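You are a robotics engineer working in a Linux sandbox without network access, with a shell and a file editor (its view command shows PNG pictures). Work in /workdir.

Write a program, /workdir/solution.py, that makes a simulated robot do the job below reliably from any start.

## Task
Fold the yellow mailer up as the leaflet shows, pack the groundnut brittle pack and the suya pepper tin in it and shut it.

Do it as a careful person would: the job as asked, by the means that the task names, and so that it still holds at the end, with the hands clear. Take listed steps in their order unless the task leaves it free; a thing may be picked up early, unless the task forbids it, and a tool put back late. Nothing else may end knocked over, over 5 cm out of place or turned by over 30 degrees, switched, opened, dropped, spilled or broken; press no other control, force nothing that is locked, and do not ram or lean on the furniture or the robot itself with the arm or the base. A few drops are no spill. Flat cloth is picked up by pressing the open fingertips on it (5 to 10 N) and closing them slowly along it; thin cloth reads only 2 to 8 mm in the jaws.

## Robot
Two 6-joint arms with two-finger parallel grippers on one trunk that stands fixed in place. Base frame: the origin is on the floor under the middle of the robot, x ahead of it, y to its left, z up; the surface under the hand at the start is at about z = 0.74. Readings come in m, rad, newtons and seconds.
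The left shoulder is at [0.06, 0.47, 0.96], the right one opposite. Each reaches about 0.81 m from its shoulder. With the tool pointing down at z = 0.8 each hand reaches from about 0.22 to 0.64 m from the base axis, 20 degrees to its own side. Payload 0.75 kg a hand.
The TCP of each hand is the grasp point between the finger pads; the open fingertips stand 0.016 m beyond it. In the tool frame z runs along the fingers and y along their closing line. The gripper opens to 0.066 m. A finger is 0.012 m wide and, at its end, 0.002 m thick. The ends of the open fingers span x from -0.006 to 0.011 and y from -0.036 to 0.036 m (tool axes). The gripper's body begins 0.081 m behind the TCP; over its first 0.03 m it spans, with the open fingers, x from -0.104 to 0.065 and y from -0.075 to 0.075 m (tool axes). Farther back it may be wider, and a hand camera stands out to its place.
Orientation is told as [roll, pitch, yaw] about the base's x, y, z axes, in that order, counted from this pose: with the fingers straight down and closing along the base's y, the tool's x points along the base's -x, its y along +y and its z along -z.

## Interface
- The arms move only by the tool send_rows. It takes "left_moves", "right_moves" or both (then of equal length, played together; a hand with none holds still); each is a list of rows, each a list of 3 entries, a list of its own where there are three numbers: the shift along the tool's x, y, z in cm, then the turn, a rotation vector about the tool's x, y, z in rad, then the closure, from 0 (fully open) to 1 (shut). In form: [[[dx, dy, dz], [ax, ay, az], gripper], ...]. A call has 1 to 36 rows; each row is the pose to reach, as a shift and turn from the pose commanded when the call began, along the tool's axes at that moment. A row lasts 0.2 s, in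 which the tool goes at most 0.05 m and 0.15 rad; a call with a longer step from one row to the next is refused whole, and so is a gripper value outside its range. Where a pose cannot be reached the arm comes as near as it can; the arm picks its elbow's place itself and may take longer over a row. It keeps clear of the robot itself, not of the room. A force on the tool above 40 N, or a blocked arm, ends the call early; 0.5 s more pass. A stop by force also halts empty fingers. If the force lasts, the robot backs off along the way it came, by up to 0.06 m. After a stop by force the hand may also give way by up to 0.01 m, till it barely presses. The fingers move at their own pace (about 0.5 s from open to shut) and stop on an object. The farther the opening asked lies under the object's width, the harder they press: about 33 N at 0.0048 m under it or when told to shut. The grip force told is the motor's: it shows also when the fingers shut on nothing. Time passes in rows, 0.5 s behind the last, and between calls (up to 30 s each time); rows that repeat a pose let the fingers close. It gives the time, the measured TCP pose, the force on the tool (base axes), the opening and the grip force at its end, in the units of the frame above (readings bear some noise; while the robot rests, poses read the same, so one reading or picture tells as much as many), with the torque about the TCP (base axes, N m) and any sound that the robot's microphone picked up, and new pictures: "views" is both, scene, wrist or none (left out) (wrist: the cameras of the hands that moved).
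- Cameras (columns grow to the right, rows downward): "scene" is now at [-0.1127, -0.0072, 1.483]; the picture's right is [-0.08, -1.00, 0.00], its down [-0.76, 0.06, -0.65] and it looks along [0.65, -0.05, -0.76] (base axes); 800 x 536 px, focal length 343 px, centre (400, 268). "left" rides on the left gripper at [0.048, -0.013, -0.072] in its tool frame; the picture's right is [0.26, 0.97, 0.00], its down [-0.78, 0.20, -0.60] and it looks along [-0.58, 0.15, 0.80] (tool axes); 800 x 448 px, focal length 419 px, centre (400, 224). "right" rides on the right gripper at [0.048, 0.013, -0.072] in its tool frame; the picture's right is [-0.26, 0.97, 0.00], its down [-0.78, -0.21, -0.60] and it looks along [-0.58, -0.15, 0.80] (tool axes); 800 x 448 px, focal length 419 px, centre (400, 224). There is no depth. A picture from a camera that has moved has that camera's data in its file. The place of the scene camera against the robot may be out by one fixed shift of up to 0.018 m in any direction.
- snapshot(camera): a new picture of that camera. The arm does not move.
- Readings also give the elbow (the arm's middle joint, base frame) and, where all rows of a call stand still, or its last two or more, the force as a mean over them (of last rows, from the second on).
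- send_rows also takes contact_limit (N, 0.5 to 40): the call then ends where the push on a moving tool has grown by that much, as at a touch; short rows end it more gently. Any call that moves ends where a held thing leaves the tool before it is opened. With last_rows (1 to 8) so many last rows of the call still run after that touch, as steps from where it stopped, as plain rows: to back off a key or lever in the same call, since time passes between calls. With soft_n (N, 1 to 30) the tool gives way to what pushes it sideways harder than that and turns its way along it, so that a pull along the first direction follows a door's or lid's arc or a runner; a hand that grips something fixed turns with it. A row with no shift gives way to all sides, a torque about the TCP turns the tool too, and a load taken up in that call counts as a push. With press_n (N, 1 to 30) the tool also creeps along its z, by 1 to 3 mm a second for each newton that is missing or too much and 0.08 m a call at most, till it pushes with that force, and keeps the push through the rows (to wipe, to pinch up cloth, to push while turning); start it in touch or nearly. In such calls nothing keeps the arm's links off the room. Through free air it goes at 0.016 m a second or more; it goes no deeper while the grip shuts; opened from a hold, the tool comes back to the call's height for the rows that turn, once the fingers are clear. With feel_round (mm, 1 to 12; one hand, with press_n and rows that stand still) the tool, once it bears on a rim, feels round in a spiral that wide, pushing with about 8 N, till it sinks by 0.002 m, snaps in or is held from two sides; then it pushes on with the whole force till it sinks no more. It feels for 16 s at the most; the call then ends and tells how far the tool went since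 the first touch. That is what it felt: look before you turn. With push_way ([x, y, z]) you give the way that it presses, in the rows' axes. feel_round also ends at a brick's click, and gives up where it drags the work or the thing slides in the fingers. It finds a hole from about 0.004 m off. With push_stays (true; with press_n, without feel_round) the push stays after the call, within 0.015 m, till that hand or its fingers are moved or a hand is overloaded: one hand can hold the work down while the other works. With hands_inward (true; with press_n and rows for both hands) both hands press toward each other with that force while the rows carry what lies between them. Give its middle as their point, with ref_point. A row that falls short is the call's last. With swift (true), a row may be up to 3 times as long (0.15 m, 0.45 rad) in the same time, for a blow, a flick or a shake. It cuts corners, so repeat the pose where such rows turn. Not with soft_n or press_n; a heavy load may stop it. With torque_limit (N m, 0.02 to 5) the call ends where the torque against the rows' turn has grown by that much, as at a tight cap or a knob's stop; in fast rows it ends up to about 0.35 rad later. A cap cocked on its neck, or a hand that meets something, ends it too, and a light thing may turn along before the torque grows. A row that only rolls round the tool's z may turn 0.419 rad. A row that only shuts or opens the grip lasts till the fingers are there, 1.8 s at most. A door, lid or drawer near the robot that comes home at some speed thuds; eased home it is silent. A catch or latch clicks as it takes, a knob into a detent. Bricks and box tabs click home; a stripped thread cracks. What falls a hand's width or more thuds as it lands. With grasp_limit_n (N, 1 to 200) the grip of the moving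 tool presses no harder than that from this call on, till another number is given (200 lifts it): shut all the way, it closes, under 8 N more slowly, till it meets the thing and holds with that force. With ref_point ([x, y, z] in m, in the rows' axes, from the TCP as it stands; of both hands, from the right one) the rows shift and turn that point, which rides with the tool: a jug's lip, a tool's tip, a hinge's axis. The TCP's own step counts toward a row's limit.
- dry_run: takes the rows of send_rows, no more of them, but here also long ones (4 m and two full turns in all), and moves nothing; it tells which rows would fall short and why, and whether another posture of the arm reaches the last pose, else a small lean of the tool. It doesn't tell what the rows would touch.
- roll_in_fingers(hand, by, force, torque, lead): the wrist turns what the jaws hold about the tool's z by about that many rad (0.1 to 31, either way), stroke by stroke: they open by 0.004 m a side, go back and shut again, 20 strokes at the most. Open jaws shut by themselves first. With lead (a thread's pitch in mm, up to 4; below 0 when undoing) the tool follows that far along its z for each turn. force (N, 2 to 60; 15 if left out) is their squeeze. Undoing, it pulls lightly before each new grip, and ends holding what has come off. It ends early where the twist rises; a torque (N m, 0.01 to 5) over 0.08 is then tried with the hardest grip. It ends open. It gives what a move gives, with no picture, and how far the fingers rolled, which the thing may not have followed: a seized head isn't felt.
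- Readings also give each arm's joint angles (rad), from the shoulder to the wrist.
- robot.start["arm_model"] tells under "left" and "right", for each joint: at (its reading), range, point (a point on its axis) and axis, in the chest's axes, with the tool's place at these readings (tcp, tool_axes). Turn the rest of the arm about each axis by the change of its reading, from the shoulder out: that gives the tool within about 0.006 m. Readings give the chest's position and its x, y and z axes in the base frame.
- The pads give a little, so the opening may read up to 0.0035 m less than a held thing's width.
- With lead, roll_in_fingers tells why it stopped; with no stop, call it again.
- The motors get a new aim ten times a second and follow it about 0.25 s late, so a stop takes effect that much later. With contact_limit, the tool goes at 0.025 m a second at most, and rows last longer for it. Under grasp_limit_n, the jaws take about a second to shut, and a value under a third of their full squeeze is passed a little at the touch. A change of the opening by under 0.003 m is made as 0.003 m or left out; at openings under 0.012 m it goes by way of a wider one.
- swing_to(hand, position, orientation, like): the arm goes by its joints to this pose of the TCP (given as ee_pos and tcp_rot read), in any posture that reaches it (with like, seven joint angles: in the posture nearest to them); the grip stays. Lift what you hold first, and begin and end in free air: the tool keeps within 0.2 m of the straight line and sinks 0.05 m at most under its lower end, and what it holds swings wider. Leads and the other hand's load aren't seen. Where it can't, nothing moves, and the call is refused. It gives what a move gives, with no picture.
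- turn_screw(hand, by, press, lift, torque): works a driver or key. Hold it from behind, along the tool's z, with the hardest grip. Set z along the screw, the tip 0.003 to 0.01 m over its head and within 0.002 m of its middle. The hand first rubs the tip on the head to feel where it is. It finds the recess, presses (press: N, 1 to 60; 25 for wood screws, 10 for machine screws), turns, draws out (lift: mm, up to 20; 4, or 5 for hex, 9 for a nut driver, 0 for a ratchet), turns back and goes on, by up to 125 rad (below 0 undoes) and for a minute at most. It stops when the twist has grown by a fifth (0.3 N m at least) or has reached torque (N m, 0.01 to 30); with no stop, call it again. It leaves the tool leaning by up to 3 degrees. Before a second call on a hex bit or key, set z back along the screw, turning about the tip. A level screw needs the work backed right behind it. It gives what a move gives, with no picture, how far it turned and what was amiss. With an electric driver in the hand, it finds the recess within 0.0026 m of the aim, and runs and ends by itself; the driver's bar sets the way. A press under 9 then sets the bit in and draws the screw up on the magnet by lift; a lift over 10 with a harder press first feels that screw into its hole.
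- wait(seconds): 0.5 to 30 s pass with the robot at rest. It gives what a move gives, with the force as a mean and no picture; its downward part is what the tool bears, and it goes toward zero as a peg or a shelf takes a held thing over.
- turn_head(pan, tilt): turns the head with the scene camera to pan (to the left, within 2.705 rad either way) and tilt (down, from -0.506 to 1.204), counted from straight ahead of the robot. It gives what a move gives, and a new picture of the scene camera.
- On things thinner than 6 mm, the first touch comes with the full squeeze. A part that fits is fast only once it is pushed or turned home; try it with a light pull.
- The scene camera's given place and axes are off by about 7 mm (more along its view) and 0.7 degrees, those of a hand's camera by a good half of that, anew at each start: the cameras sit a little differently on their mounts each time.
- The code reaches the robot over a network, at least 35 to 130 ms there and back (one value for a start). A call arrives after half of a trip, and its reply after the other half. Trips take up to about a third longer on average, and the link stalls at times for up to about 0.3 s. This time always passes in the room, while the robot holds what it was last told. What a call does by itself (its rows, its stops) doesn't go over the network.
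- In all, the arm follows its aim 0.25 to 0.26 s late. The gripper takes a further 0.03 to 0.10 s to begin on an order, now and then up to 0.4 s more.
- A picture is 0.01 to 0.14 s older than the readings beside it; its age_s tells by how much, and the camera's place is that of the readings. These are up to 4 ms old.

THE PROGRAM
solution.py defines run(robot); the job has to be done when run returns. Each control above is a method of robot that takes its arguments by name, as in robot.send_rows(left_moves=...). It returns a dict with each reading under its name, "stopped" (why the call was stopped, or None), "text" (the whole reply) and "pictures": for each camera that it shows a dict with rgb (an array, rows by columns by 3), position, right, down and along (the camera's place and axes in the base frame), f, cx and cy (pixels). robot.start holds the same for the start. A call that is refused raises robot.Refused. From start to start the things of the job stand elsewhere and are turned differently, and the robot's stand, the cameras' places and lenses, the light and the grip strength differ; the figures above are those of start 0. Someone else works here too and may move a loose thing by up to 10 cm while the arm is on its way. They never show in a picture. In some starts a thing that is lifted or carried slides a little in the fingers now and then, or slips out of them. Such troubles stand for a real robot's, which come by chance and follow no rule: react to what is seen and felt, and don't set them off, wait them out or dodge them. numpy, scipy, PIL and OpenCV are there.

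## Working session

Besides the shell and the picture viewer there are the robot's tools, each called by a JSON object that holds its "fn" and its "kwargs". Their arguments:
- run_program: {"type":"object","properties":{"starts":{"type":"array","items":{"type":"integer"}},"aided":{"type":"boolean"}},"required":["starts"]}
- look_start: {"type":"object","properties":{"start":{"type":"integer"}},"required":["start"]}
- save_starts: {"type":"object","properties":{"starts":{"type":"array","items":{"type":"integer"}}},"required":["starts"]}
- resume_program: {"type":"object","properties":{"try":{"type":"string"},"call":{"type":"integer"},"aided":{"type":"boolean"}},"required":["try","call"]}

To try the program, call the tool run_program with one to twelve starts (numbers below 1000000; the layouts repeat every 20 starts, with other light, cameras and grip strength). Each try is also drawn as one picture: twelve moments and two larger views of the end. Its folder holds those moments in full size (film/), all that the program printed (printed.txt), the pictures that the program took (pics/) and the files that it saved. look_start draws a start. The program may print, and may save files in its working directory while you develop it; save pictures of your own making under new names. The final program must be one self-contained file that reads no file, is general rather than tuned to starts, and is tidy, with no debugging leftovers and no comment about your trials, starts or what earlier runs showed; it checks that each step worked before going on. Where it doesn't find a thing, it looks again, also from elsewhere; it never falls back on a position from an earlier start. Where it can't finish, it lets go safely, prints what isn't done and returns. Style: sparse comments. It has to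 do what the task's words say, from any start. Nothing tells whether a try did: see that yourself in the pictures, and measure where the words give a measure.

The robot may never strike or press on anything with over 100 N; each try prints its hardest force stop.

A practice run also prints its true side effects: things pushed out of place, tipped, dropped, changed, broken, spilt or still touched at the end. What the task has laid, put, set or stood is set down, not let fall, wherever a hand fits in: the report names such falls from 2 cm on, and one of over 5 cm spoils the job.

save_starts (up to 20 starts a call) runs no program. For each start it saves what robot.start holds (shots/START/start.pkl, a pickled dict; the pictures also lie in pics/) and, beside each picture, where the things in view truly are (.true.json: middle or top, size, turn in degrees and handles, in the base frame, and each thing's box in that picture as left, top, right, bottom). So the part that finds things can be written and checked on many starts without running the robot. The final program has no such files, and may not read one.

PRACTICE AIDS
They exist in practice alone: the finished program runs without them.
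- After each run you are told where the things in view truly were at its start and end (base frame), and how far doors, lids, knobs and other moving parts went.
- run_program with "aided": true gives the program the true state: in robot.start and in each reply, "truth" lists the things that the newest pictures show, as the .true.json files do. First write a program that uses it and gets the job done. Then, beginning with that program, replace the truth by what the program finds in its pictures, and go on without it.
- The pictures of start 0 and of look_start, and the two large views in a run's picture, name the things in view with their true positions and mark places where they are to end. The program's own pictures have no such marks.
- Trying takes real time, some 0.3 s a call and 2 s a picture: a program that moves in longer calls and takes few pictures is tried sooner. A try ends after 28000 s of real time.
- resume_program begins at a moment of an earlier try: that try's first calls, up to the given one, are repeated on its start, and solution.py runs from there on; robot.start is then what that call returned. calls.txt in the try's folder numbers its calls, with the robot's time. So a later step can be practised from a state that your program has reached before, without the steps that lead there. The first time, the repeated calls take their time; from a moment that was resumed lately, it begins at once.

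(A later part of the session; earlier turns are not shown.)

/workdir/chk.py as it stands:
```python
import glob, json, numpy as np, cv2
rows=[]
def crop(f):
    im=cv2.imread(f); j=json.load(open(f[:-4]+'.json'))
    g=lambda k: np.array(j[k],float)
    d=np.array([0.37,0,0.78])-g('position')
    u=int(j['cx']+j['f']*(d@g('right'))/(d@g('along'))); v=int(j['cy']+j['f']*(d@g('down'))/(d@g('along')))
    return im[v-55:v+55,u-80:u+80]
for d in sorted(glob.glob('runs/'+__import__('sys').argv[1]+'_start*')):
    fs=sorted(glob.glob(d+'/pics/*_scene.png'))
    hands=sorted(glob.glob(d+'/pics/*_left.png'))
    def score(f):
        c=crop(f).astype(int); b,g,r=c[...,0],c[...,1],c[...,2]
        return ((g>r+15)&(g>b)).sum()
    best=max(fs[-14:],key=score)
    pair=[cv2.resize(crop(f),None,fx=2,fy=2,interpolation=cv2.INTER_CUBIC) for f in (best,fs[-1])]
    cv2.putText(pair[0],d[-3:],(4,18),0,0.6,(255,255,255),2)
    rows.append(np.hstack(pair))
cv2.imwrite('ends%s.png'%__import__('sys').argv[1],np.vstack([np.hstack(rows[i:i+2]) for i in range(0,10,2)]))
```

```bash
cd /workdir && cmp solution.py final_c.py && echo same && python3 chk.py 106 && ls runs/106_start430 runs/106_start430/pics | head -150 && cat runs/106_start430/printed.txt
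```

```text
same
runs/106_start430:
calls.txt
film
film.png
pics
printed.txt
solution.py

runs/106_start430/pics:
000_left.json
000_left.png
000_right.json
000_right.png
000_scene.json
000_scene.png
003_scene.json
003_scene.png
004_left.json
004_left.png
004_right.json
004_right.png
005_left.json
005_left.png
005_right.json
005_right.png
006_left.json
006_left.png
006_right.json
006_right.png
008_left.json
008_left.png
008_right.json
008_right.png
009_left.json
009_left.png
009_right.json
009_right.png
011_left.json
011_left.png
011_right.json
011_right.png
012_left.json
012_left.png
012_right.json
012_right.png
015_scene.json
015_scene.png
016_scene.json
016_scene.png
017_scene.json
017_scene.png
018_scene.json
018_scene.png
020_left.json
020_left.png
031_scene.json
031_scene.png
033_scene.json
033_scene.png
035_right.json
035_right.png
046_scene.json
046_scene.png
048_scene.json
048_scene.png
049_scene.json
049_scene.png
054_scene.json
054_scene.png
055_left.json
055_left.png
055_scene.json
055_scene.png
062_right.json
062_right.png
062_scene.json
062_scene.png
075_scene.json
075_scene.png
076_right.json
076_right.png
076_scene.json
076_scene.png
086_scene.json
086_scene.png
087_scene.json
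087_scene.png
091_scene.json
091_scene.png
092_left.json
092_left.png
092_scene.json
092_scene.png
112_scene.json
112_scene.png
113_left.json
113_left.png
113_scene.json
113_scene.png
126_scene.json
126_scene.png
127_left.json
127_left.png
127_scene.json
127_scene.png
140_scene.json
140_scene.png
141_left.json
141_left.png
141_scene.json
141_scene.png
154_scene.json
154_scene.png
155_left.json
155_left.png
155_scene.json
155_scene.png
168_scene.json
168_scene.png
169_left.json
169_left.png
169_scene.json
169_scene.png
182_scene.json
182_scene.png
183_left.json
183_left.png
183_scene.json
183_scene.png
196_scene.json
196_scene.png
197_scene.json
197_scene.png
201_scene.json
201_scene.png
202_left.json
202_left.png
202_scene.json
202_scene.png
215_scene.json
215_scene.png
Could not fold the ears in: it did not work in 8 tries. Not done: fold the ears in; raise the back wall and roll one side in; roll the other side in; pack the goods; fold the lid's wings and flap and shut it.
```

```bash
cd /workdir && cat src/d_fold.py
```

```text
# ---------------------------------------------------------------- folding the tray

BLANK_DISTANCE = 354
TRAY_DISTANCE = 362


class Hinge:
    """A crease that lies on the table: a point of it, and the way that its panel lies from it when flat."""

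    def __init__(self, point, out):
        self.point, self.out = vec(*point, CARD / 2), out

    def radial(self, angle):
        return self.out * cos(angle) + Z * sin(angle)

    def normal(self, angle):
        return self.radial(angle + 90)

    def at(self, angle, radius, behind=CARD / 2):
        return self.point + radius * self.radial(angle) - behind * self.normal(angle)


def side_creases(arm):
    return {arm.name + " outer wall": (0, 93), arm.name + " wall top": (0, 95), arm.name + " inner wall": (0, 110)}


class Folder(Watcher):
    """The steps from the flat blank to the open tray."""

    def __init__(self, robot):
        super().__init__(robot)
        self.curled, self.rolled = set(), set()

    def work_place(self, distance):
        """The lid toward the far side, and the middle so far ahead of the robot by its own reckoning."""
        return Place(distance + np.mean([arm.misread(vec(distance, 0, TABLE))[0] for arm in self.arms]), 0, -90)

    def choose_place(self):
        """The best place to work at that keeps the blank clear of the leaflet."""
        distances = leaflet_distances(self.scene())
        rim = edge_samples(BLANK, 8.0)[0]
        rim = np.c_[rim, np.zeros(len(rim))]
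        best = self.work_place(BLANK_DISTANCE).values

        def cost(shift):
            clearance = distances(Place(*(best + shift)).points(rim)).min()
            return np.sum((shift / vec(6, 20, 5)) ** 2) + max(0, 15 - clearance)

        return Place(*(best + min(product((-4, 0), range(-60, 61, 10), range(-8, 9, 2)), key=cost)))

    def lies_at(self, goal, slack=1.0):
        """The mailer may lie a little too far off, but hardly too near: the hands would meet the robot's body."""
        miss = self.box.values - goal.values
        return miss[0] > -max(6, 3 * slack) and (np.abs(miss) < slack * vec(7, 12, 3)).all()

    def bring_to(self, goal, slack, step):
        """Steps the mailer to the goal. If it will not lie there exactly, near it is good enough."""
        try:
            self.until(lambda: self.lies_at(goal, slack), {}, step, goal, tries=6)
        except Failed:
            if not self.lies_at(goal, 3):
                raise

    def drag(self, tracks):
        """Takes the card along under the fingertips."""
        paths = {}
        for arm, track in tracks.items():
            way = track[-1][0] - track[0][0]
            paths[arm] = [To(load=4 * way / max(np.linalg.norm(way), 15) - 15 * Z)] + [To(*pose) for pose in track[1:]]
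        self.move(paths, step=10, rest=2)

    def slide(self, goal):
        """Both hands press on the flat blank and slide it toward the goal."""
        start = self.box
        change = (goal.values - start.values) * [1.12, 1.12, 1.2]
        change /= max(1, abs(change[2]) / 40, np.linalg.norm(change[:2]) / 190)
        places = [Place(*(start.values + f * change)) for f in np.linspace(0, 1, 7)]
        tracks = {}
        for arm in self.arms:
            def cost(track):
                reach = np.linalg.norm((track - arm.points[0])[:, :2], axis=1).max()
                return max(reach, 480) + 4 * max(0, 275 - track[:, 0].min())

            flat = self.angles["front wall"] < 10
            spots = ((131, 0), (122, 90), (122, -90), (112, 185)) if flat else ((185, 0), (185, 30))
            track = min((np.array([place.at(-arm.side * x, y, 4.5) for place in places]) for x, y in spots), key=cost)
            tracks[arm] = [(p, arm.slanted(p)) for p in track]
        self.move({arm: [To(track[0][0] + 60 * Z, track[0][1], 1.0), To(track[0][0] + 8 * Z)]
                   for arm, track in tracks.items()}, step=40, swivel=8, views="scene")
        self.confirm()
        self.move({arm: [To(track[0][0]), To(load=-10 * Z)] for arm, track in tracks.items()}, step=6)
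        self.drag(tracks)
        self.box = Place(*(start.values + change / 1.15))
        self.move({arm: [To(load=0 * Z), To(arm.aim[0] + 30 * Z)] for arm in self.arms}, step=20)

    def straighten(self, slack=1.8):
        """Brings the mailer to its place of work, as long as both side flaps lie flat."""
        if max(self.angles[arm.name + " outer wall"] for arm in self.arms) < 10:
            self.bring_to(self.goal, slack, self.slide)

    def place_blank(self):
        self.goal = self.choose_place()
        LOG("goal", self.goal.values)  #DBG
        self.straighten(1.0)

    def pin(self, arm, x, y, force, lean, via=(30, 0, 125)):
        """Holds the mailer down on the table with the shut fingertips."""
        at, way, hand = self.frame(arm)
        arm.finger = 0
        self.go(arm, To(at(x, y, 12) + way(via), hand(*lean), 1.0), step=40, swivel=8, views="both")
        self.confirm()
        self.go(arm, To(at(x, y, 12)), step=35)
        self.go(arm, To(at(x, y, 4.5)), To(load=-force * Z), step=6)

    def unpin(self, arm):
        p, R = arm.aim
        self.go(arm, To(load=0 * Z), To(p + 15 * Z), To(p - 130 * R[:, 2]), step=30)

    def pinch_card(self, *arms):
        self.move({arm: [To(grip=1.0)] for arm in arms}, rest=3)
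        if not all(0.8 < arm.width < 6 for arm in arms):
            raise Stopped("the card is not in the fingers")

    def catch_edge(self, arm, x, y):
        """Sets the outer finger against a flat panel's edge, so that a quick lift takes the edge along by friction."""
        at, way, hand = self.frame(arm)
        arm.choose_finger(hand(10, 0, -90), way(X))
        over = [To(at(x + 7, y, 120), hand(10, 0, -90), 0.0, 0 * Z)] if arm.aim[0][2] > TABLE + 60 else []
        self.go(arm, *over, To(at(x + 7, y, 8), hand(10, 0, -90)), step=35, swivel=8)
        self.go(arm, To(at(x + 7, y, 0)), To(load=-3 * Z), To(at(x, y, 0)), To(load=way(-6, 0, -3)), step=4, rest=1)
        for relief in (1, 4):
            if (arm.pose()[0] - arm.aim[0]) @ way(X) > 3.5:
                self.go(arm, To(load=way(-6, 0, relief)), step=4, rest=1)

    def pry_front_ear(self, arm):
        at, way, _ = self.frame(arm)
        hinge, name = Hinge((95, -86), X), arm.name + " front ear"
        for _ in range(4):
            self.catch_edge(arm, 148.8, -86)
            self.go(arm, *[To(at(hinge.at(a, 53.8)), load=-6 * way(hinge.radial(a))) for a in (20, 40)], step=48)
            self.go(arm, To(load=0 * Z), To(at(hinge.at(40, 64))), To(at(159, -86, 35)), step=15, views="both")
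            self.look({name: (-3, 36)})
            if self.angles[name] > 9:
                return
        raise Stopped("the ear does not come up")

    def raise_front_wall(self, arm, other):
        """The wall's crease is too stiff to be pried, so a finger goes in under its ear and lifts it from below."""
        self.straighten()
        at, way, _ = self.frame(arm)
        hinge, back = Hinge((0, -59), -Y), vec(sin(58) * cos(16), sin(58) * sin(16), cos(58))
        tool = lambda a: axes(-way(back), -arm.side * way(hinge.normal(a)))
        under = lambda a, x: at(hinge.at(a, 50) + x * X)
        push = lambda a, up, inward: way(up * hinge.normal(a) - inward * X)
        self.pin(other, -10, -35, 20, (32, 17, 180))
        if self.angles["front wall"] < 22:
            if self.angles[arm.name + " front ear"] < 9:
                self.pry_front_ear(arm)
            arm.finger = arm.side
            self.go(arm, To(at(162, -90, 35), tool(0), 0.0), To(at(160, -90, 6)))
            self.go(arm, To(at(140, -97, 5)), To(at(104, -108, 5)), step=10)
            self.go(arm, To(at(96, -109, 4.5), load=push(0, 4, 5)), To(at(88, -109, 7), load=push(0, 7, 8)),
                    To(under(15, 84), tool(15), load=push(15, 7, 4)), step=5, rest=1)
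            self.angles["front wall"], steps = 45, (30, 45, 60, 75, 90)
            self.move({arm: [To(under(a, 82), tool(a), load=push(a, 4, 2)) for a in steps],
                       other: [To(load=way(0, -3 * sin(a), -20)) for a in steps]}, step=9, rest=1)
            self.go(arm, To(under(70, 82), tool(70), load=0 * Z), To(under(50, 82), tool(50)),
                    To(under(33, 86), tool(40)), To(under(28, 100) + 30 * way(back)), To(under(28, 175) + 10 * Z),
                    step=18)
        arm.finger, wall = arm.side, self.angles["front wall"]
        on_ear = lambda x, behind: at(hinge.at(wall, 42, behind) + x * X)
        self.go(arm, To(on_ear(172, -45), tool(wall), 0.0), To(on_ear(134, -28)), swivel=8)
        self.go(arm, To(on_ear(132, 10), load=push(wall, -1, 0)), step=10, rest=2)
        self.go(arm, To(on_ear(136, -25), load=0 * Z), To(on_ear(170, -60)))
        self.angles.update({"front wall": wall - 10, arm.name + " front ear": 5})
        self.unpin(other)

    def crease_front_wall(self, arm, other):
        """Folds the wall far over and holds it there, so that it springs back no farther than upright."""
        self.straighten()
        at, way, hand = self.frame(arm)
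        hinge = Hinge((24, -59), -Y)
        self.pin(other, -15, 74, 15, (36, 8, 180), via=(40, -10, 100))
        wall = min(self.angles["front wall"], 80)
        before = at(hinge.at(wall, 64, 16) - 8 * Y)
        self.go(arm, To(vec(*before[:2], TABLE + 120), hand(12, 10, -90), 1.0), To(before), step=30, swivel=8)
        self.angles.update({"front wall": 90, "left front ear": -10, "right front ear": -10})
        course = ((wall, 64, 16, 1), (max(wall, 60), 57, 13, 3), (85, 49, 8, 4), (105, 50, 5, 6), (125, 52, 4, 6),
                  (140, 52, 3, 6), (152, 52, 2, 7))
        self.move({arm: [To(at(hinge.at(a, r, behind)), hand(15, -15, -90) if a > 90 else None,
                            load=force * way(hinge.normal(a)))
                         for a, r, behind, force in course],
                   other: [To(load=way(0, -4 * sin(a), -15)) for a, *_ in course]}, step=6, rest=2)
        self.wait(20)
        LOG.snap(self)  #DBG
        self.go(arm, *[To(at(hinge.at(a, 54, 6)), load=0 * Z) for a in (135, 110, 90, 70)],
                To(at(hinge.at(70, 104))), step=18)
        self.unpin(other)

    def near_and_far(self):
        """The arms, the one that reaches the back wall better first."""
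        return sorted(self.arms, key=lambda arm: np.linalg.norm(self.box.at(0, 90, 0) - arm.points[1]))

    def front_wall(self):
        arm, other = self.arms[::-1] if self.box.values[2] > -91 else self.arms
        ear = arm.name + " front ear"
        self.until(lambda: self.angles["front wall"] > 22 and self.angles[ear] < 11,
                   {"front wall": (0, 70), ear: (-15, 60)}, self.raise_front_wall, arm, other)
        unsure = {"front wall": (22, 112), ear: (-45, 10), other.name + " front ear": (-45, 5)}
        self.until(lambda: self.angles["front wall"] > 81, unsure, self.crease_front_wall, *self.near_and_far()[::-1])

    def clamp_front_wall(self, arm):
        """Straddles the front wall, presses its foot on the table and grips it upright."""
        at, _, hand = self.frame(arm)
        R = hand(20, -2, 180)
        top = lambda: at(35, -59 - 45 * cos(self.angles["front wall"]), 45)
        self.go(arm, To(top() - 70 * R[:, 2] + 20 * Z, R, 0.45), step=40, swivel=8, views="both")
        self.confirm()
        self.go(arm, To(top() - 15 * R[:, 2]), step=35)
        self.go(arm, To(at(42, -60, 25)), To(at(35, -59.5, 10), grip=0.86), step=12, rest=2)
        self.go(arm, To(at(35, -59.5, 4.5)), To(load=-6 * Z), To(grip=1.0), step=6, rest=2)
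        self.go(arm, To(load=-18 * Z), step=8)

    def crease_front_ear(self, arm, seconds):
        """One finger leads the ear round, and both then press it flat against the wall."""
        at, way, hand = self.frame(arm)
        arm.choose_finger(hand(20, 0, 180), way(Y))
        start = min(-38, self.angles[arm.name + " front ear"] - 28)
        x, y = 95 + 47 * cos(start), -59 + 47 * sin(start)
        self.go(arm, To(at(x + 28, y, 110), hand(20, 0, 180), 0.75), To(at(x, y, 25)), step=35, swivel=8)
        self.angles[arm.name + " front ear"] = 90
        self.go(arm, To(at(132, -86, 25)), To(at(130, -62, 25), grip=0.3), To(at(120, -35, 25), grip=0.21),
                To(at(98, -18, 25), load=way(-X)), To(at(72, -24, 25)), To(at(62, -36, 25), load=-1.5 * way(Y)),
                step=12, rest=1)
        self.go(arm, To(at(62, -53, 25), grip=0.85, load=0 * Z), step=12, rest=4)
        self.wait(seconds)
        self.go(arm, To(at(62, -36, 25), grip=0.21), To(at(75, -22, 25)), To(at(100, -18, 25)), To(at(118, -22, 25)),
                To(at(150, -22, 110)), step=18)

    def crease_back_ear(self, arm, seconds):
        """Pries the ear up and folds it flat onto the back wall, which still lies on the table."""
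        at, way, hand = self.frame(arm)
        hinge = Hinge((95, 86), X)
        self.catch_edge(arm, 148.8, 86)
        self.angles[arm.name + " back ear"] = 90
        self.go(arm, *[To(at(hinge.at(a, 53.8)), load=-6 * way(hinge.radial(a))) for a in (20, 40)],
                To(at(hinge.at(58, 45)), hand(16, 0, -90), load=-3 * way(X)),
                To(at(hinge.at(80, 39)), hand(22, 0, -90), load=1.5 * way(hinge.normal(80))), step=48, swivel=8.5)
        self.go(arm, *[To(at(hinge.at(a, 36)), load=2 * way(hinge.normal(a))) for a in (105, 130, 150, 168)],
                step=12, rest=3)
        self.wait(seconds)
        self.go(arm, *[To(at(hinge.at(a, 37)), load=0 * Z) for a in (150, 125, 100, 75)],
                To(at(hinge.at(72, 40) + [20, 0, 100])), step=18)

    def crease_ears(self, arm, other):
        self.straighten()
        self.clamp_front_wall(other)
        for name, crease in ((arm.name + " front ear", self.crease_front_ear),
                             (arm.name + " back ear", self.crease_back_ear)):
            if self.angles[name] < 82:
                crease(arm, 15 * (self.angles[name] > 60))
        p, R = other.aim
        self.go(other, To(load=0 * Z), step=10, rest=1)
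        self.go(other, To(grip=0.6), step=5, rest=2)
        self.go(other, To(p + 6 * Z), To(p - 130 * R[:, 2]))

    def ears(self):
        for arm, other in ((self.right, self.left), (self.left, self.right)):
            ears = {arm.name + " front ear": (-45, 120), arm.name + " back ear": (0, 120)}
            self.until(lambda: min(self.angles[ear] for ear in ears) >= 82, {**ears, "front wall": (70, 105)},
                       self.crease_ears, arm, other)

    def raise_back_wall(self, arm):
        """Takes the wall up by its ear, in several grasps, and stays there pressing the mailer on the table."""
        at, way, hand = self.frame(arm)
        spot = lambda a: at(Hinge((95, 59), Y).at(a, 33, -36))
        for grasp in range(4):
            start = self.angles["back wall"]
            leans = np.arange(min(61 - start, 18), -40, -1)
            lean = next((a for a in leans if arm.reach(spot(start) + 35 * Z, hand(0, a, 90)) < 570), leans[-1])
            arc = lambda a, down=3: (spot(a), hand(0, lean + start - a, 90), 3 * unit(spot(a + 1) - spot(a)) - down * Z)
            tool = lambda a: arc(a)[1]
            if not grasp:
                self.go(arm, To(spot(start) + way(25, -10, 85), hand(12, lean - 10, 90), 0.6), step=35, swivel=8)
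            self.go(arm, To(spot(start) + 35 * Z, tool(start), 0.6, 0 * Z), To(spot(start)), step=25, swivel=8)
            self.pinch_card(arm)
            ends = np.linspace(start, min(94, start + lean + 52), 30)
            end = ends[max(0, self.free_poses(arm, [arc(a + 1, 18 if a == 94 else 3) for a in ends]) - 1)]
            LOG("arc", start, lean, end)  #DBG
            self.go(arm, *[To(p, R, load=load) for p, R, load in map(arc, np.linspace(start, end, 5)[1:])],
                    step=8, swivel=4, rest=1)
            if end == 94:
                self.angles["back wall"] = 92
                return self.go(arm, To(load=-18 * Z), step=8, rest=1)
            self.wait(15 * (grasp > 1))
            sprung = 0.53 * end - 8
            self.go(arm, *[To(spot(a), tool(a), load=0 * Z) for a in np.linspace(end, sprung + 3, 3)[1:]], step=12)
            self.go(arm, To(grip=0.6), rest=2)
            self.go(arm, To(spot(sprung) + 40 * Z), views="scene")
            self.angles["back wall"] = sprung
            self.look({"back wall": (sprung - 25, sprung + 20)})
        raise Stopped("the back wall does not stay up")

    def nod(self, arm, degrees, force):
        """Turns the hand that holds the back wall about that wall's crease."""
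        (p, R), pivot, Q = arm.aim, self.box.at(0, 59, CARD / 2), turn(self.box.R @ X, degrees)
        self.go(arm, To(pivot + Q @ (p - pivot), Q @ R, load=-force * Z), step=10, rest=1)

    def bend_lid_back(self, arm):
        """Upright, the lid and its wings would stand in the way of the side walls."""
        at, way, hand = self.frame(arm)
        spot = lambda a, before=1.5: at(30, 57 + 158 * sin(a) - before * cos(a), 66 + 158 * cos(a) + before * sin(a))
        self.go(arm, To(spot(0, 40) + 60 * way(X), hand(15, -42, 90), 1.0, 0 * Z), To(spot(0, 25)), step=35, swivel=8)
        self.go(arm, *[To(spot(a), load=2.5 * unit(spot(a + 1) - spot(a))) for a in np.linspace(0, 32, 4)],
                step=14, rest=2)
        self.go(arm, To(spot(10), load=0 * Z), To(spot(0, 35)), To(spot(0, 40) + 120 * way(X)), step=30)
        self.angles["lid"] = -14

    def scoop_side(self, arm, holder):
        """The holder lifts the mailer a little, so that a finger gets under the side flap and stands it up."""
        at, way, hand = self.frame(arm)
        hinge, (p, R), load = Hinge((98.2, 0), X), holder.aim, holder.load
        arm.choose_finger(hand(56, 0, -90), way(X))
        self.go(arm, To(at(275, 10, 90), hand(56, 0, -90), 0.0), To(at(252, 20, 7)), step=30, swivel=8)
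        self.go(holder, To(load=0 * Z), To(p + 13 * Z, turn(np.cross(way(X), Z), 3) @ R), step=10, rest=2)
        LOG.snap(self)  #DBG
        self.go(arm, To(at(212, 20, 7)), To(at(hinge.at(12, 114, 0) + 20 * Y)), step=12)
        self.go(holder, To(p, R), To(load=load), step=8, rest=1)
        LOG.snap(self)  #DBG
        self.go(arm, To(at(hinge.at(25, 110, 0) + 10 * Y)), To(at(hinge.at(45, 106, 0))),
                To(at(hinge.at(65, 106, 0)), hand(45, 0, -90)), To(at(108, 0, 110)),
                To(at(88, 0, 112), load=-3 * way(X)), To(at(72, 0, 106), load=way(-4, 0, -2)), step=15, rest=1)
        LOG.snap(self)  #DBG
        self.go(arm, To(at(90, 0, 112), load=0 * Z), To(at(148, 0, 100)), To(at(185, 0, 85)), To(at(250, 0, 80)),
                views="both")
        self.angles.update({arm.name + " outer wall": 42, arm.name + " wall top": 10})

    def raise_side(self, arm, holder):
        name = arm.name + " outer wall"
        LOG.mark(self, "flap_" + arm.name)  #DBG
        for _ in range(4):
            if self.angles[name] > 22:
                return
            self.scoop_side(arm, holder)
            self.look({name: (0, 70), arm.name + " wall top": (0, 25)})
        raise Stopped("the side flap does not stay up")

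    def roll_side(self, arm, holder, curled):
        """The inner finger rolls the flap over the ears and down; a curled flap needs the outer one behind it too."""
        at, way, hand = self.frame(arm)
        spot, push = lambda x, z: at(x, -5, z), lambda x, z: way(x, 0, z)
        arm.choose_finger(hand(45, 0, -90), -way(X))
        self.go(arm, To(spot(250, 110), hand(45, 0, -90), 0.09), To(spot(228, 70)), step=30, swivel=8)
        self.go(arm, To(spot(178, 60)), To(spot(150, 72)), To(spot(125, 82)), To(spot(100, 85), load=push(-3, 0)),
                step=15, rest=1)
        if curled:
            self.go(arm, To(spot(58, 87)), step=10, rest=1)
            self.go(arm, To(spot(79, 67), grip=0.55, load=push(-3, -10)), step=8, rest=1)
        else:
            self.go(arm, To(spot(88, 85), load=push(-7, -2)), To(spot(82, 80), load=push(-7, -6)), step=10, rest=1)
            self.go(arm, To(spot(83, 72), load=push(-3, -14)), step=8)
        if holder:
            self.nod(holder, -4.5, 5)
        self.go(arm, To(spot(82, 61), load=push(0, -15)), step=8, rest=2)
        self.wait(20)
        LOG.snap(self)  #DBG
        self.go(arm, To(spot(72, 57), hand(26, -11, -90), 0.09, push(-3, -8)),
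                To(spot(60, 49), hand(11, -24, -90), 0.09, push(-1, -5)),
                To(spot(59, 36), hand(3, -28, -90), 0.2, push(0, -2)),
                To(spot(66, 24), hand(0, -28, -90), 0.4, push(0, -1)),
                To(spot(76, 12), grip=0.55, load=0 * Z), step=9, rest=2)
        self.angles.update({arm.name + " outer wall": 90, arm.name + " wall top": 82, arm.name + " inner wall": 97})

    def seat_tabs(self, arm, holder, heard):
        """Pinches the rolled wall, so that its tabs stand over the slots, and strokes it down till they click."""
        at, _, hand = self.frame(arm)
        R = hand(0, -28, -90)
        arm.finger = 0
        LOG.mark(self, arm.name)  #DBG
        for force in (6, 7, 8, 10, 12):
            self.go(arm, To(at(93, -5, 17), grip=1.0), step=30, rest=5)
            LOG.side(arm, 'pinch')  #DBG
            self.go(arm, To(), rest=3, grasp_limit_n=5)
            self.go(arm, To(at(94, -5, 13), load=-force * Z), step=4, rest=2)
            LOG.side(arm, 'stroke')  #DBG
            self.go(arm, To(at(94, -5, 18), grip=0.68, load=0 * Z), step=8, rest=2, grasp_limit_n=200)
            if self.clicks > heard:
                break
        else:
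            raise Stopped("the tabs do not click")
        self.go(holder, To(load=0 * Z), To(grip=0.6), step=12, rest=2)
        self.go(holder, To(holder.aim[0] - 110 * holder.aim[1][:, 2]), step=30)
        self.go(arm, To(at(94, -5, 18) - 20 * R[:, 2], grip=0.55), To(at(94, -5, 18) - 95 * R[:, 2]), step=20)

    def fold_side(self, arm, holder, at_back_wall):
        """After a mishap the working hand alone leaves and begins anew: the sprung wall would hang on in its jaws."""
        heard, hold = self.clicks, To(*holder.aim, load=holder.load)
        for _ in range(3):
            try:
                self.raise_side(arm, holder)
                curled = arm in self.curled
                self.curled.add(arm)
                self.roll_side(arm, holder if at_back_wall else None, curled)
                return self.seat_tabs(arm, holder, heard)
            except Stopped as reason:
                LOG("STOPPED side", reason)  #DBG
                self.withdraw(arm)
            if self.clicks > heard or holder.width < 0.8:
                break
            self.go(holder, hold, step=8, views="scene")
            self.look(side_creases(arm))
        raise Stopped("the side wall is not rolled in")

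    def level(self, arm, tilt):
        """With its back wall half up the mailer tips backward. A finger on the side flap lays it flat again."""
        at, _, hand = self.frame(arm)
        spot = lambda a: at(Hinge((150, 59), -Y).at(a, 50, -3))
        arm.finger = 0
        self.go(arm, To(spot(tilt) + 90 * Z, hand(20, 0, 45), 1.0), To(spot(tilt + 20)), step=35, swivel=8)
        self.go(arm, *[To(spot(a)) for a in np.linspace(tilt, 0, 4)], To(load=-10 * Z), step=6)

    def first_side(self, arm, other):
        begun = self.angles["back wall"] > 15
        tilt, self.angles["base"] = self.angles["base"], 0
        if self.angles["back wall"] > 35:
            self.goal = self.work_place(TRAY_DISTANCE)
        if begun:
            self.level(other, tilt)
        else:
            self.straighten()
        self.pin(arm, 38, 24, 20, (20, -24, 90), via=(40, -50, 125))
        if begun:
            self.drag({a: [a.aim, (self.goal.points(self.box.local(a.aim[0])), a.aim[1])] for a in self.arms})
            self.move({a: [To(a.pose()[0], load=-10 * Z)] for a in self.arms}, step=10)
            self.go(arm, To(load=-20 * Z), step=10)
            self.unpin(other)
            self.look()
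        self.raise_back_wall(other)
        self.unpin(arm)
        if self.angles["lid"] > -8:
            self.rest(arm)
            self.bend_lid_back(arm)
        self.rest(arm, views="scene")
        self.look({"back wall": (80, 102), "lid": (-30, 6)})
        self.fold_side(arm, other, at_back_wall=True)

    def second_side(self, arm, other):
        self.grip_side(other)
        self.go(other, To(load=-16 * Z), step=8)
        self.fold_side(arm, other, at_back_wall=False)

    def roll_in(self, arm, other, step, unsure):
        def attempt():
            heard = self.clicks
            try:
                step(arm, other)
            finally:
                if self.clicks > heard:
                    self.rolled.add(arm)
                    unsure.clear()
                    square = "front wall", "back wall", arm.name + " front ear", arm.name + " back ear"
                    self.angles.update(dict.fromkeys(square, 90), base=0)

        unsure.update(side_creases(arm))
        self.until(lambda: arm in self.rolled, unsure, attempt, tries=4)

    def back_and_side(self):
        self.roll_in(*self.near_and_far()[::-1], self.first_side,
                     {"base": (0, 60), "back wall": (0, 100), "lid": (-30, 6)})

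    def other_side(self):
        self.place_tray()
        self.roll_in(*sorted(self.arms, key=lambda arm: arm in self.rolled), self.second_side, {"lid": (-30, 6)})

    def grip_side(self, arm):
        at, _, hand = self.frame(arm)
        arm.finger = 0
        self.go(arm, To(at(94, -8, 115), hand(2, -22, -90), 0.5), step=35, swivel=8, views="both")
        self.confirm()
        self.go(arm, To(at(94, -8, 48)), step=20)
        self.go(arm, To(grip=1.0), rest=3)
        if not 4 < arm.width < 16:
            raise Stopped("the side wall is not in the fingers")

    def shift_tray(self, arm, goal):
        """Takes the tray by a finished side wall and slides it."""
        at, _, hand = self.frame(arm)
        self.grip_side(arm)
        self.box = goal
        self.go(arm, To(at(94, -8, 49), hand(2, -22, -90)), step=10, rest=2)
        self.go(arm, To(grip=0.5), rest=2)
        self.go(arm, To(at(94, -8, 115)))

    def place_tray(self):
        arm = max(self.arms, key=lambda arm: arm in self.rolled)
        self.bring_to(self.work_place(TRAY_DISTANCE), 1.4, partial(self.shift_tray, arm))
```

View /workdir/ends106.png

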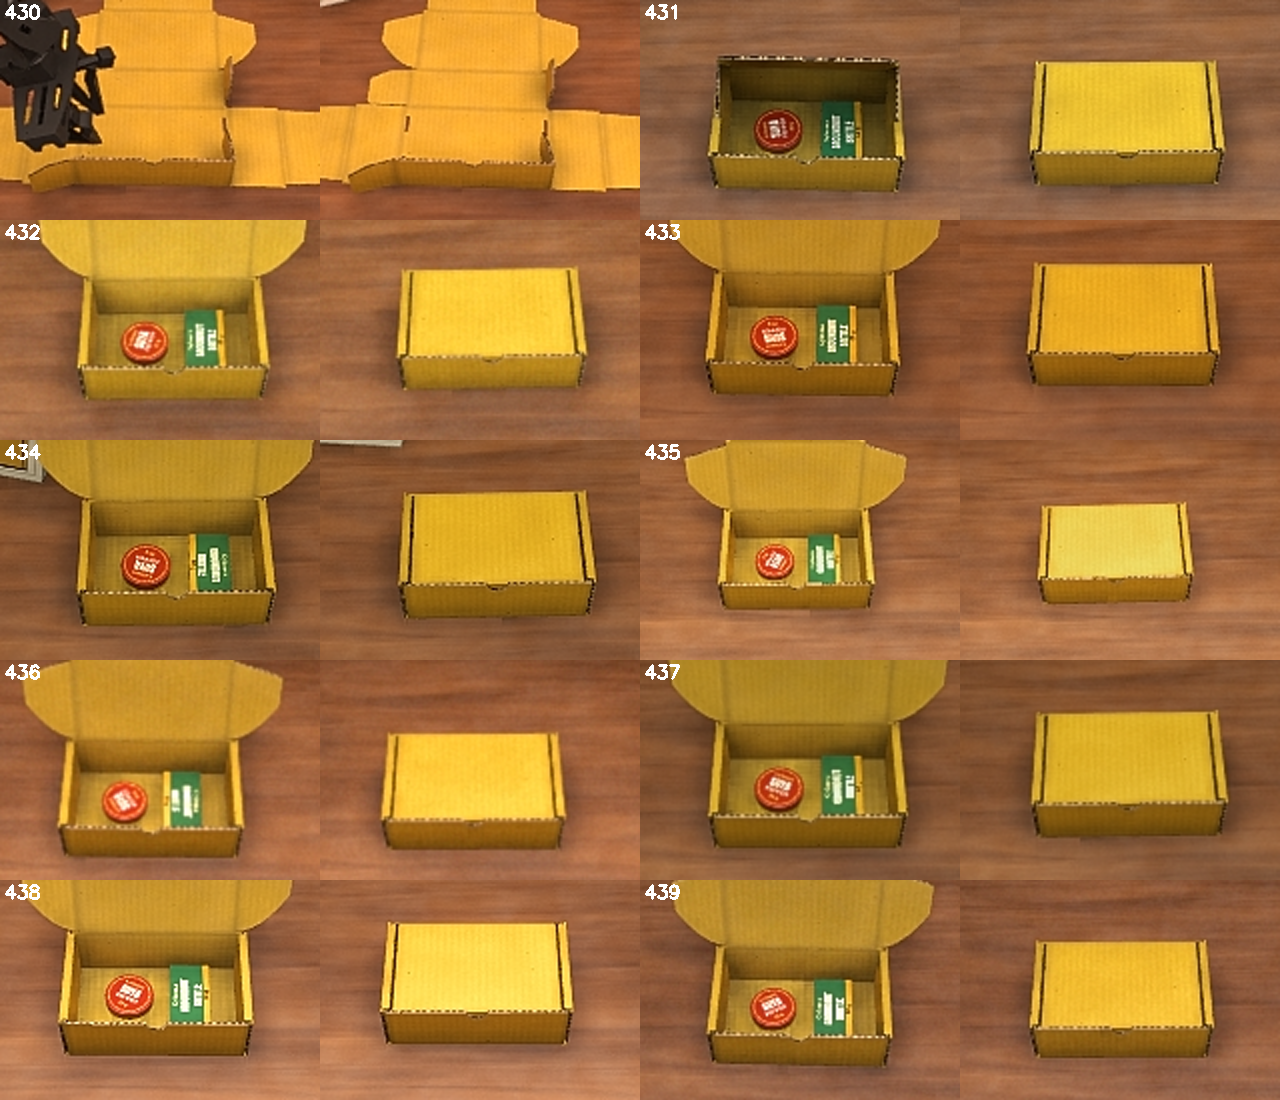

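```bash
cd /workdir && cat m410.py; cut -c1-170 runs/106_start430/calls.txt | sed -n 85,145p
```

```text
import cv2, numpy as np, sys
d=sys.argv[1]; out=[]
for n in sys.argv[2:]:
    im=cv2.imread(f'{d}/pics/{n}.png')
    im=im[90:350,205:595] if 'scene' in n else cv2.resize(im,(390,260))
    cv2.putText(im,n,(4,18),0,0.6,(255,255,255),2); out.append(im)
while len(out)%3: out.append(out[0]*0)
cv2.imwrite('m1.png',np.vstack([np.hstack(out[i:i+3]) for i in range(0,len(out),3)]))
85 225.1 s send_rows
86 227.8 s send_rows
87 229.2 s send_rows
88 232.0 s send_rows
89 234.6 s send_rows
90 236.2 s send_rows
91 237.6 s send_rows
92 239.4 s send_rows
93 243.4 s send_rows
94 247.7 s send_rows
95 249.1 s send_rows
96 251.3 s send_rows
97 253.6 s send_rows
98 254.8 s send_rows
99 259.6 s send_rows
100 263.5 s send_rows
101 265.5 s send_rows
102 268.9 s send_rows
103 270.5 s send_rows
104 273.1 s send_rows
105 274.9 s send_rows
106 279.0 s send_rows
107 283.3 s send_rows
108 284.6 s send_rows
109 286.8 s send_rows
110 288.9 s send_rows
111 290.1 s send_rows
112 294.9 s send_rows
113 298.8 s send_rows
114 300.8 s send_rows
115 304.2 s send_rows
116 305.8 s send_rows
117 307.4 s send_rows
118 309.2 s send_rows
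119 313.2 s send_rows
120 317.4 s send_rows
121 318.7 s send_rows
122 320.9 s send_rows
123 323.0 s send_rows
124 324.2 s send_rows
125 329.0 s send_rows
126 332.8 s send_rows
127 334.9 s send_rows
128 338.2 s send_rows
129 340.0 s send_rows
130 341.6 s send_rows
131 343.4 s send_rows
132 347.4 s send_rows
133 351.6 s send_rows
134 352.9 s send_rows
135 355.2 s send_rows
136 357.2 s send_rows
137 358.6 s send_rows
138 363.4 s send_rows
139 367.2 s send_rows
140 369.2 s send_rows
141 372.6 s send_rows
142 374.2 s send_rows
143 375.6 s send_rows
144 377.4 s send_rows
145 381.4 s send_rows
```

```bash
cd /workdir && python3 m410.py runs/106_start430 086_scene 087_scene 091_scene 092_left 092_scene 112_scene 113_left 113_scene 126_scene 127_left 140_scene 215_scene; cat src/c_task.py
```

```text
# ---------------------------------------------------------------- finding things and keeping track of them

SURVEY = ((-20, 200, 860, -60, 0, 0), (60, 170, 840, -110, 20, 10), (-30, 150, 830, -20, 20, -10),
          (110, 150, 850, -150, 15, 15), (0, 130, 820, -80, 40, 0), (-50, 140, 850, 15, 5, 0),
          (20, 120, 810, -125, 30, -10))


class Watcher(Rig):
    """Knows where the mailer lies and how far each crease is folded."""

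    def __init__(self, robot):
        super().__init__(robot)
        self.head = np.zeros(6)
        self.box = self.goal = None
        self.cameras = "scene"
        self.angles = dict.fromkeys(NAMES, 0.0)

    def frame(self, arm):
        """Makers of points, directions and tool orientations in the mailer's axes, with x toward the arm's own side."""
        def way(*v):
            return self.box.R @ (np.hstack(v) * [-arm.side, 1, 1])

        def at(*p):
            return self.box.origin + way(*p)

        def hand(outward, lidward, camera):
            z = -way(tan(outward), tan(lidward), 1)
            return axes(z, np.cross(z, way(cos(camera), sin(camera), 0)))

        return at, way, hand

    def rest(self, *arms, views="none"):
        for arm in arms or self.arms:
            arm.finger = 0
        self.move({arm: [To(*arm.rest_pose, arm.grip * arm.holds, 0 * Z)] for arm in arms or self.arms},
                  step=45, swivel=8.5, views=views)

    def withdraw(self, *arms):
        """Lets go of the card and takes the hands away, from wherever they are."""
        for arm in sorted(arms or self.arms, key=lambda a: -a.aim[0][2]):
            if not arm.holds:
                with suppress(Stopped):
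                    self.go(arm, To(load=0 * Z), To(grip=min(arm.grip, 0.6 if arm.width > 0.8 else 1)), step=15, rest=3)
            p, R = arm.aim
            back = p - R[:, 2] * np.clip(930 - p[2], 0, 50)
            with suppress(Stopped):
                self.go(arm, To(back, load=0 * Z), To(vec(*back[:2], max(back[2], 890))), step=15,
                        **({} if arm.holds else {"grasp_limit_n": 200}))
            arm.finger = 0
            self.swing(arm, *arm.rest_pose)

    def scene(self):
        """The scene camera's view: the picture of the last move if that is still unused, or a new one."""
        picture = self.pictures.pop("scene", None) or self.robot.snapshot(camera="scene")["pictures"]["scene"]
        view = View(picture)
        view.R, view.t = shifted((view.R, view.t), self.head)
        return view

    def hand_view(self, arm):
        picture = self.pictures.pop(arm.name, None) or self.robot.snapshot(camera=arm.name)["pictures"][arm.name]
        return View(picture, arm.camera(arm.joints), 3)

    def look(self, unsure=None, *guesses):
        """Finds the mailer anew, and the unsure creases' angles between their bounds. Gives how far it has moved."""
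        views = [self.scene()] + [self.hand_view(arm) for arm in self.arms if arm.name in self.pictures]
        before, found = self.box, find_mailer(views, self.box, (self.angles, *guesses), unsure or {})
        LOG.looked(self, found, views, unsure or {})  #DBG
        if not found:
            raise Stopped("the mailer is not to be made out")
        self.box, self.angles = found
        return np.linalg.norm(self.box.points(BASE) - before.points(BASE), axis=1).max()

    def confirm(self):
        """Looks once more just before a touch, as the mailer may have been moved meanwhile."""
        if self.look() > 15:
            raise Stopped("the mailer has been moved")

    def look_again(self, unsure, *guesses):
        """Looks with the hands at rest, and if that fails, with their cameras too."""
        for pose in (None, SURVEY[0], SURVEY[3]):
            with suppress(Stopped):
                if pose:
                    self.move({arm: [To(*self.viewpoint(arm, self.box, pose, 130))] for arm in self.arms},
                              step=40, views="both")
                return self.look(unsure, *guesses)
        raise Failed("the mailer is not to be made out")

    def until(self, done, unsure, step, *args, tries=8):
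        """Does a step that works on the unsure creases, and does it over till the pictures show that it has worked."""
        for _ in range(tries):
            if done():
                return
            before = dict(self.angles)
            try:
                step(*args)
                self.rest(views=self.cameras)
            except Stopped as reason:
                LOG("STOPPED", reason)  #DBG
                self.withdraw()
                self.rest(views=self.cameras)
            if unsure is not None:
                self.look_again(unsure, *[before] * bool(unsure))
        if not done():
            raise Failed("it did not work in %d tries" % tries)

    def viewpoint(self, arm, place, pose, higher=0):
        x, y, z, yaw, inward, forward = pose
        middle = place.at(0, 40, 0)
        return (vec(0.5 * (middle[0] + 350) + x, 0.5 * middle[1] + arm.side * y, z + higher),
                turn(X, -arm.side * inward) @ turn(Y, -forward) @ turn(Z, arm.side * yaw) @ DOWN)

    def find_blank(self):
        for pan, tilt in ((0.0, 0.95), (0.3, 0.85), (-0.3, 0.85)):
            self.take(self.robot.turn_head(pan=pan, tilt=tilt))
            overview = self.scene()
            score, place = search_blank(overview)
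            LOG("blank", score, place.values)  #DBG
            if score > 0.6:
                return overview, place
        raise Failed("no flat blank is to be seen")

    def survey(self):
        """Finds the blank, and by it how the arms and the cameras truly stand."""
        for arm in self.arms:
            self.swing(arm, *arm.rest_pose)
        overview, place = self.find_blank()
        for _ in range(3):
            taken = {arm: [] for arm in self.arms}
            for pose in SURVEY:
                self.move({arm: [To(*self.viewpoint(arm, place, pose))] for arm in self.arms},
                          step=35, swivel=8, rest=1, views="wrist")
                for arm in self.arms:
                    taken[arm].append((arm.joints, self.pictures.pop(arm.name)))
            self.rest()
            before, (overview, place) = place, self.find_blank()
            if np.abs(place.values - before.values).max() < 7:
                self.box = calibrate_arms(taken, place)
                reported = overview.R, overview.t
                fit_blank(overview, self.box, (16, 12, 8, 5, 3, 2))
                self.head = difference((overview.R, overview.t), reported)
                LOG.surveyed(self)  #DBG
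                return
        raise Failed("the blank does not lie still")
```

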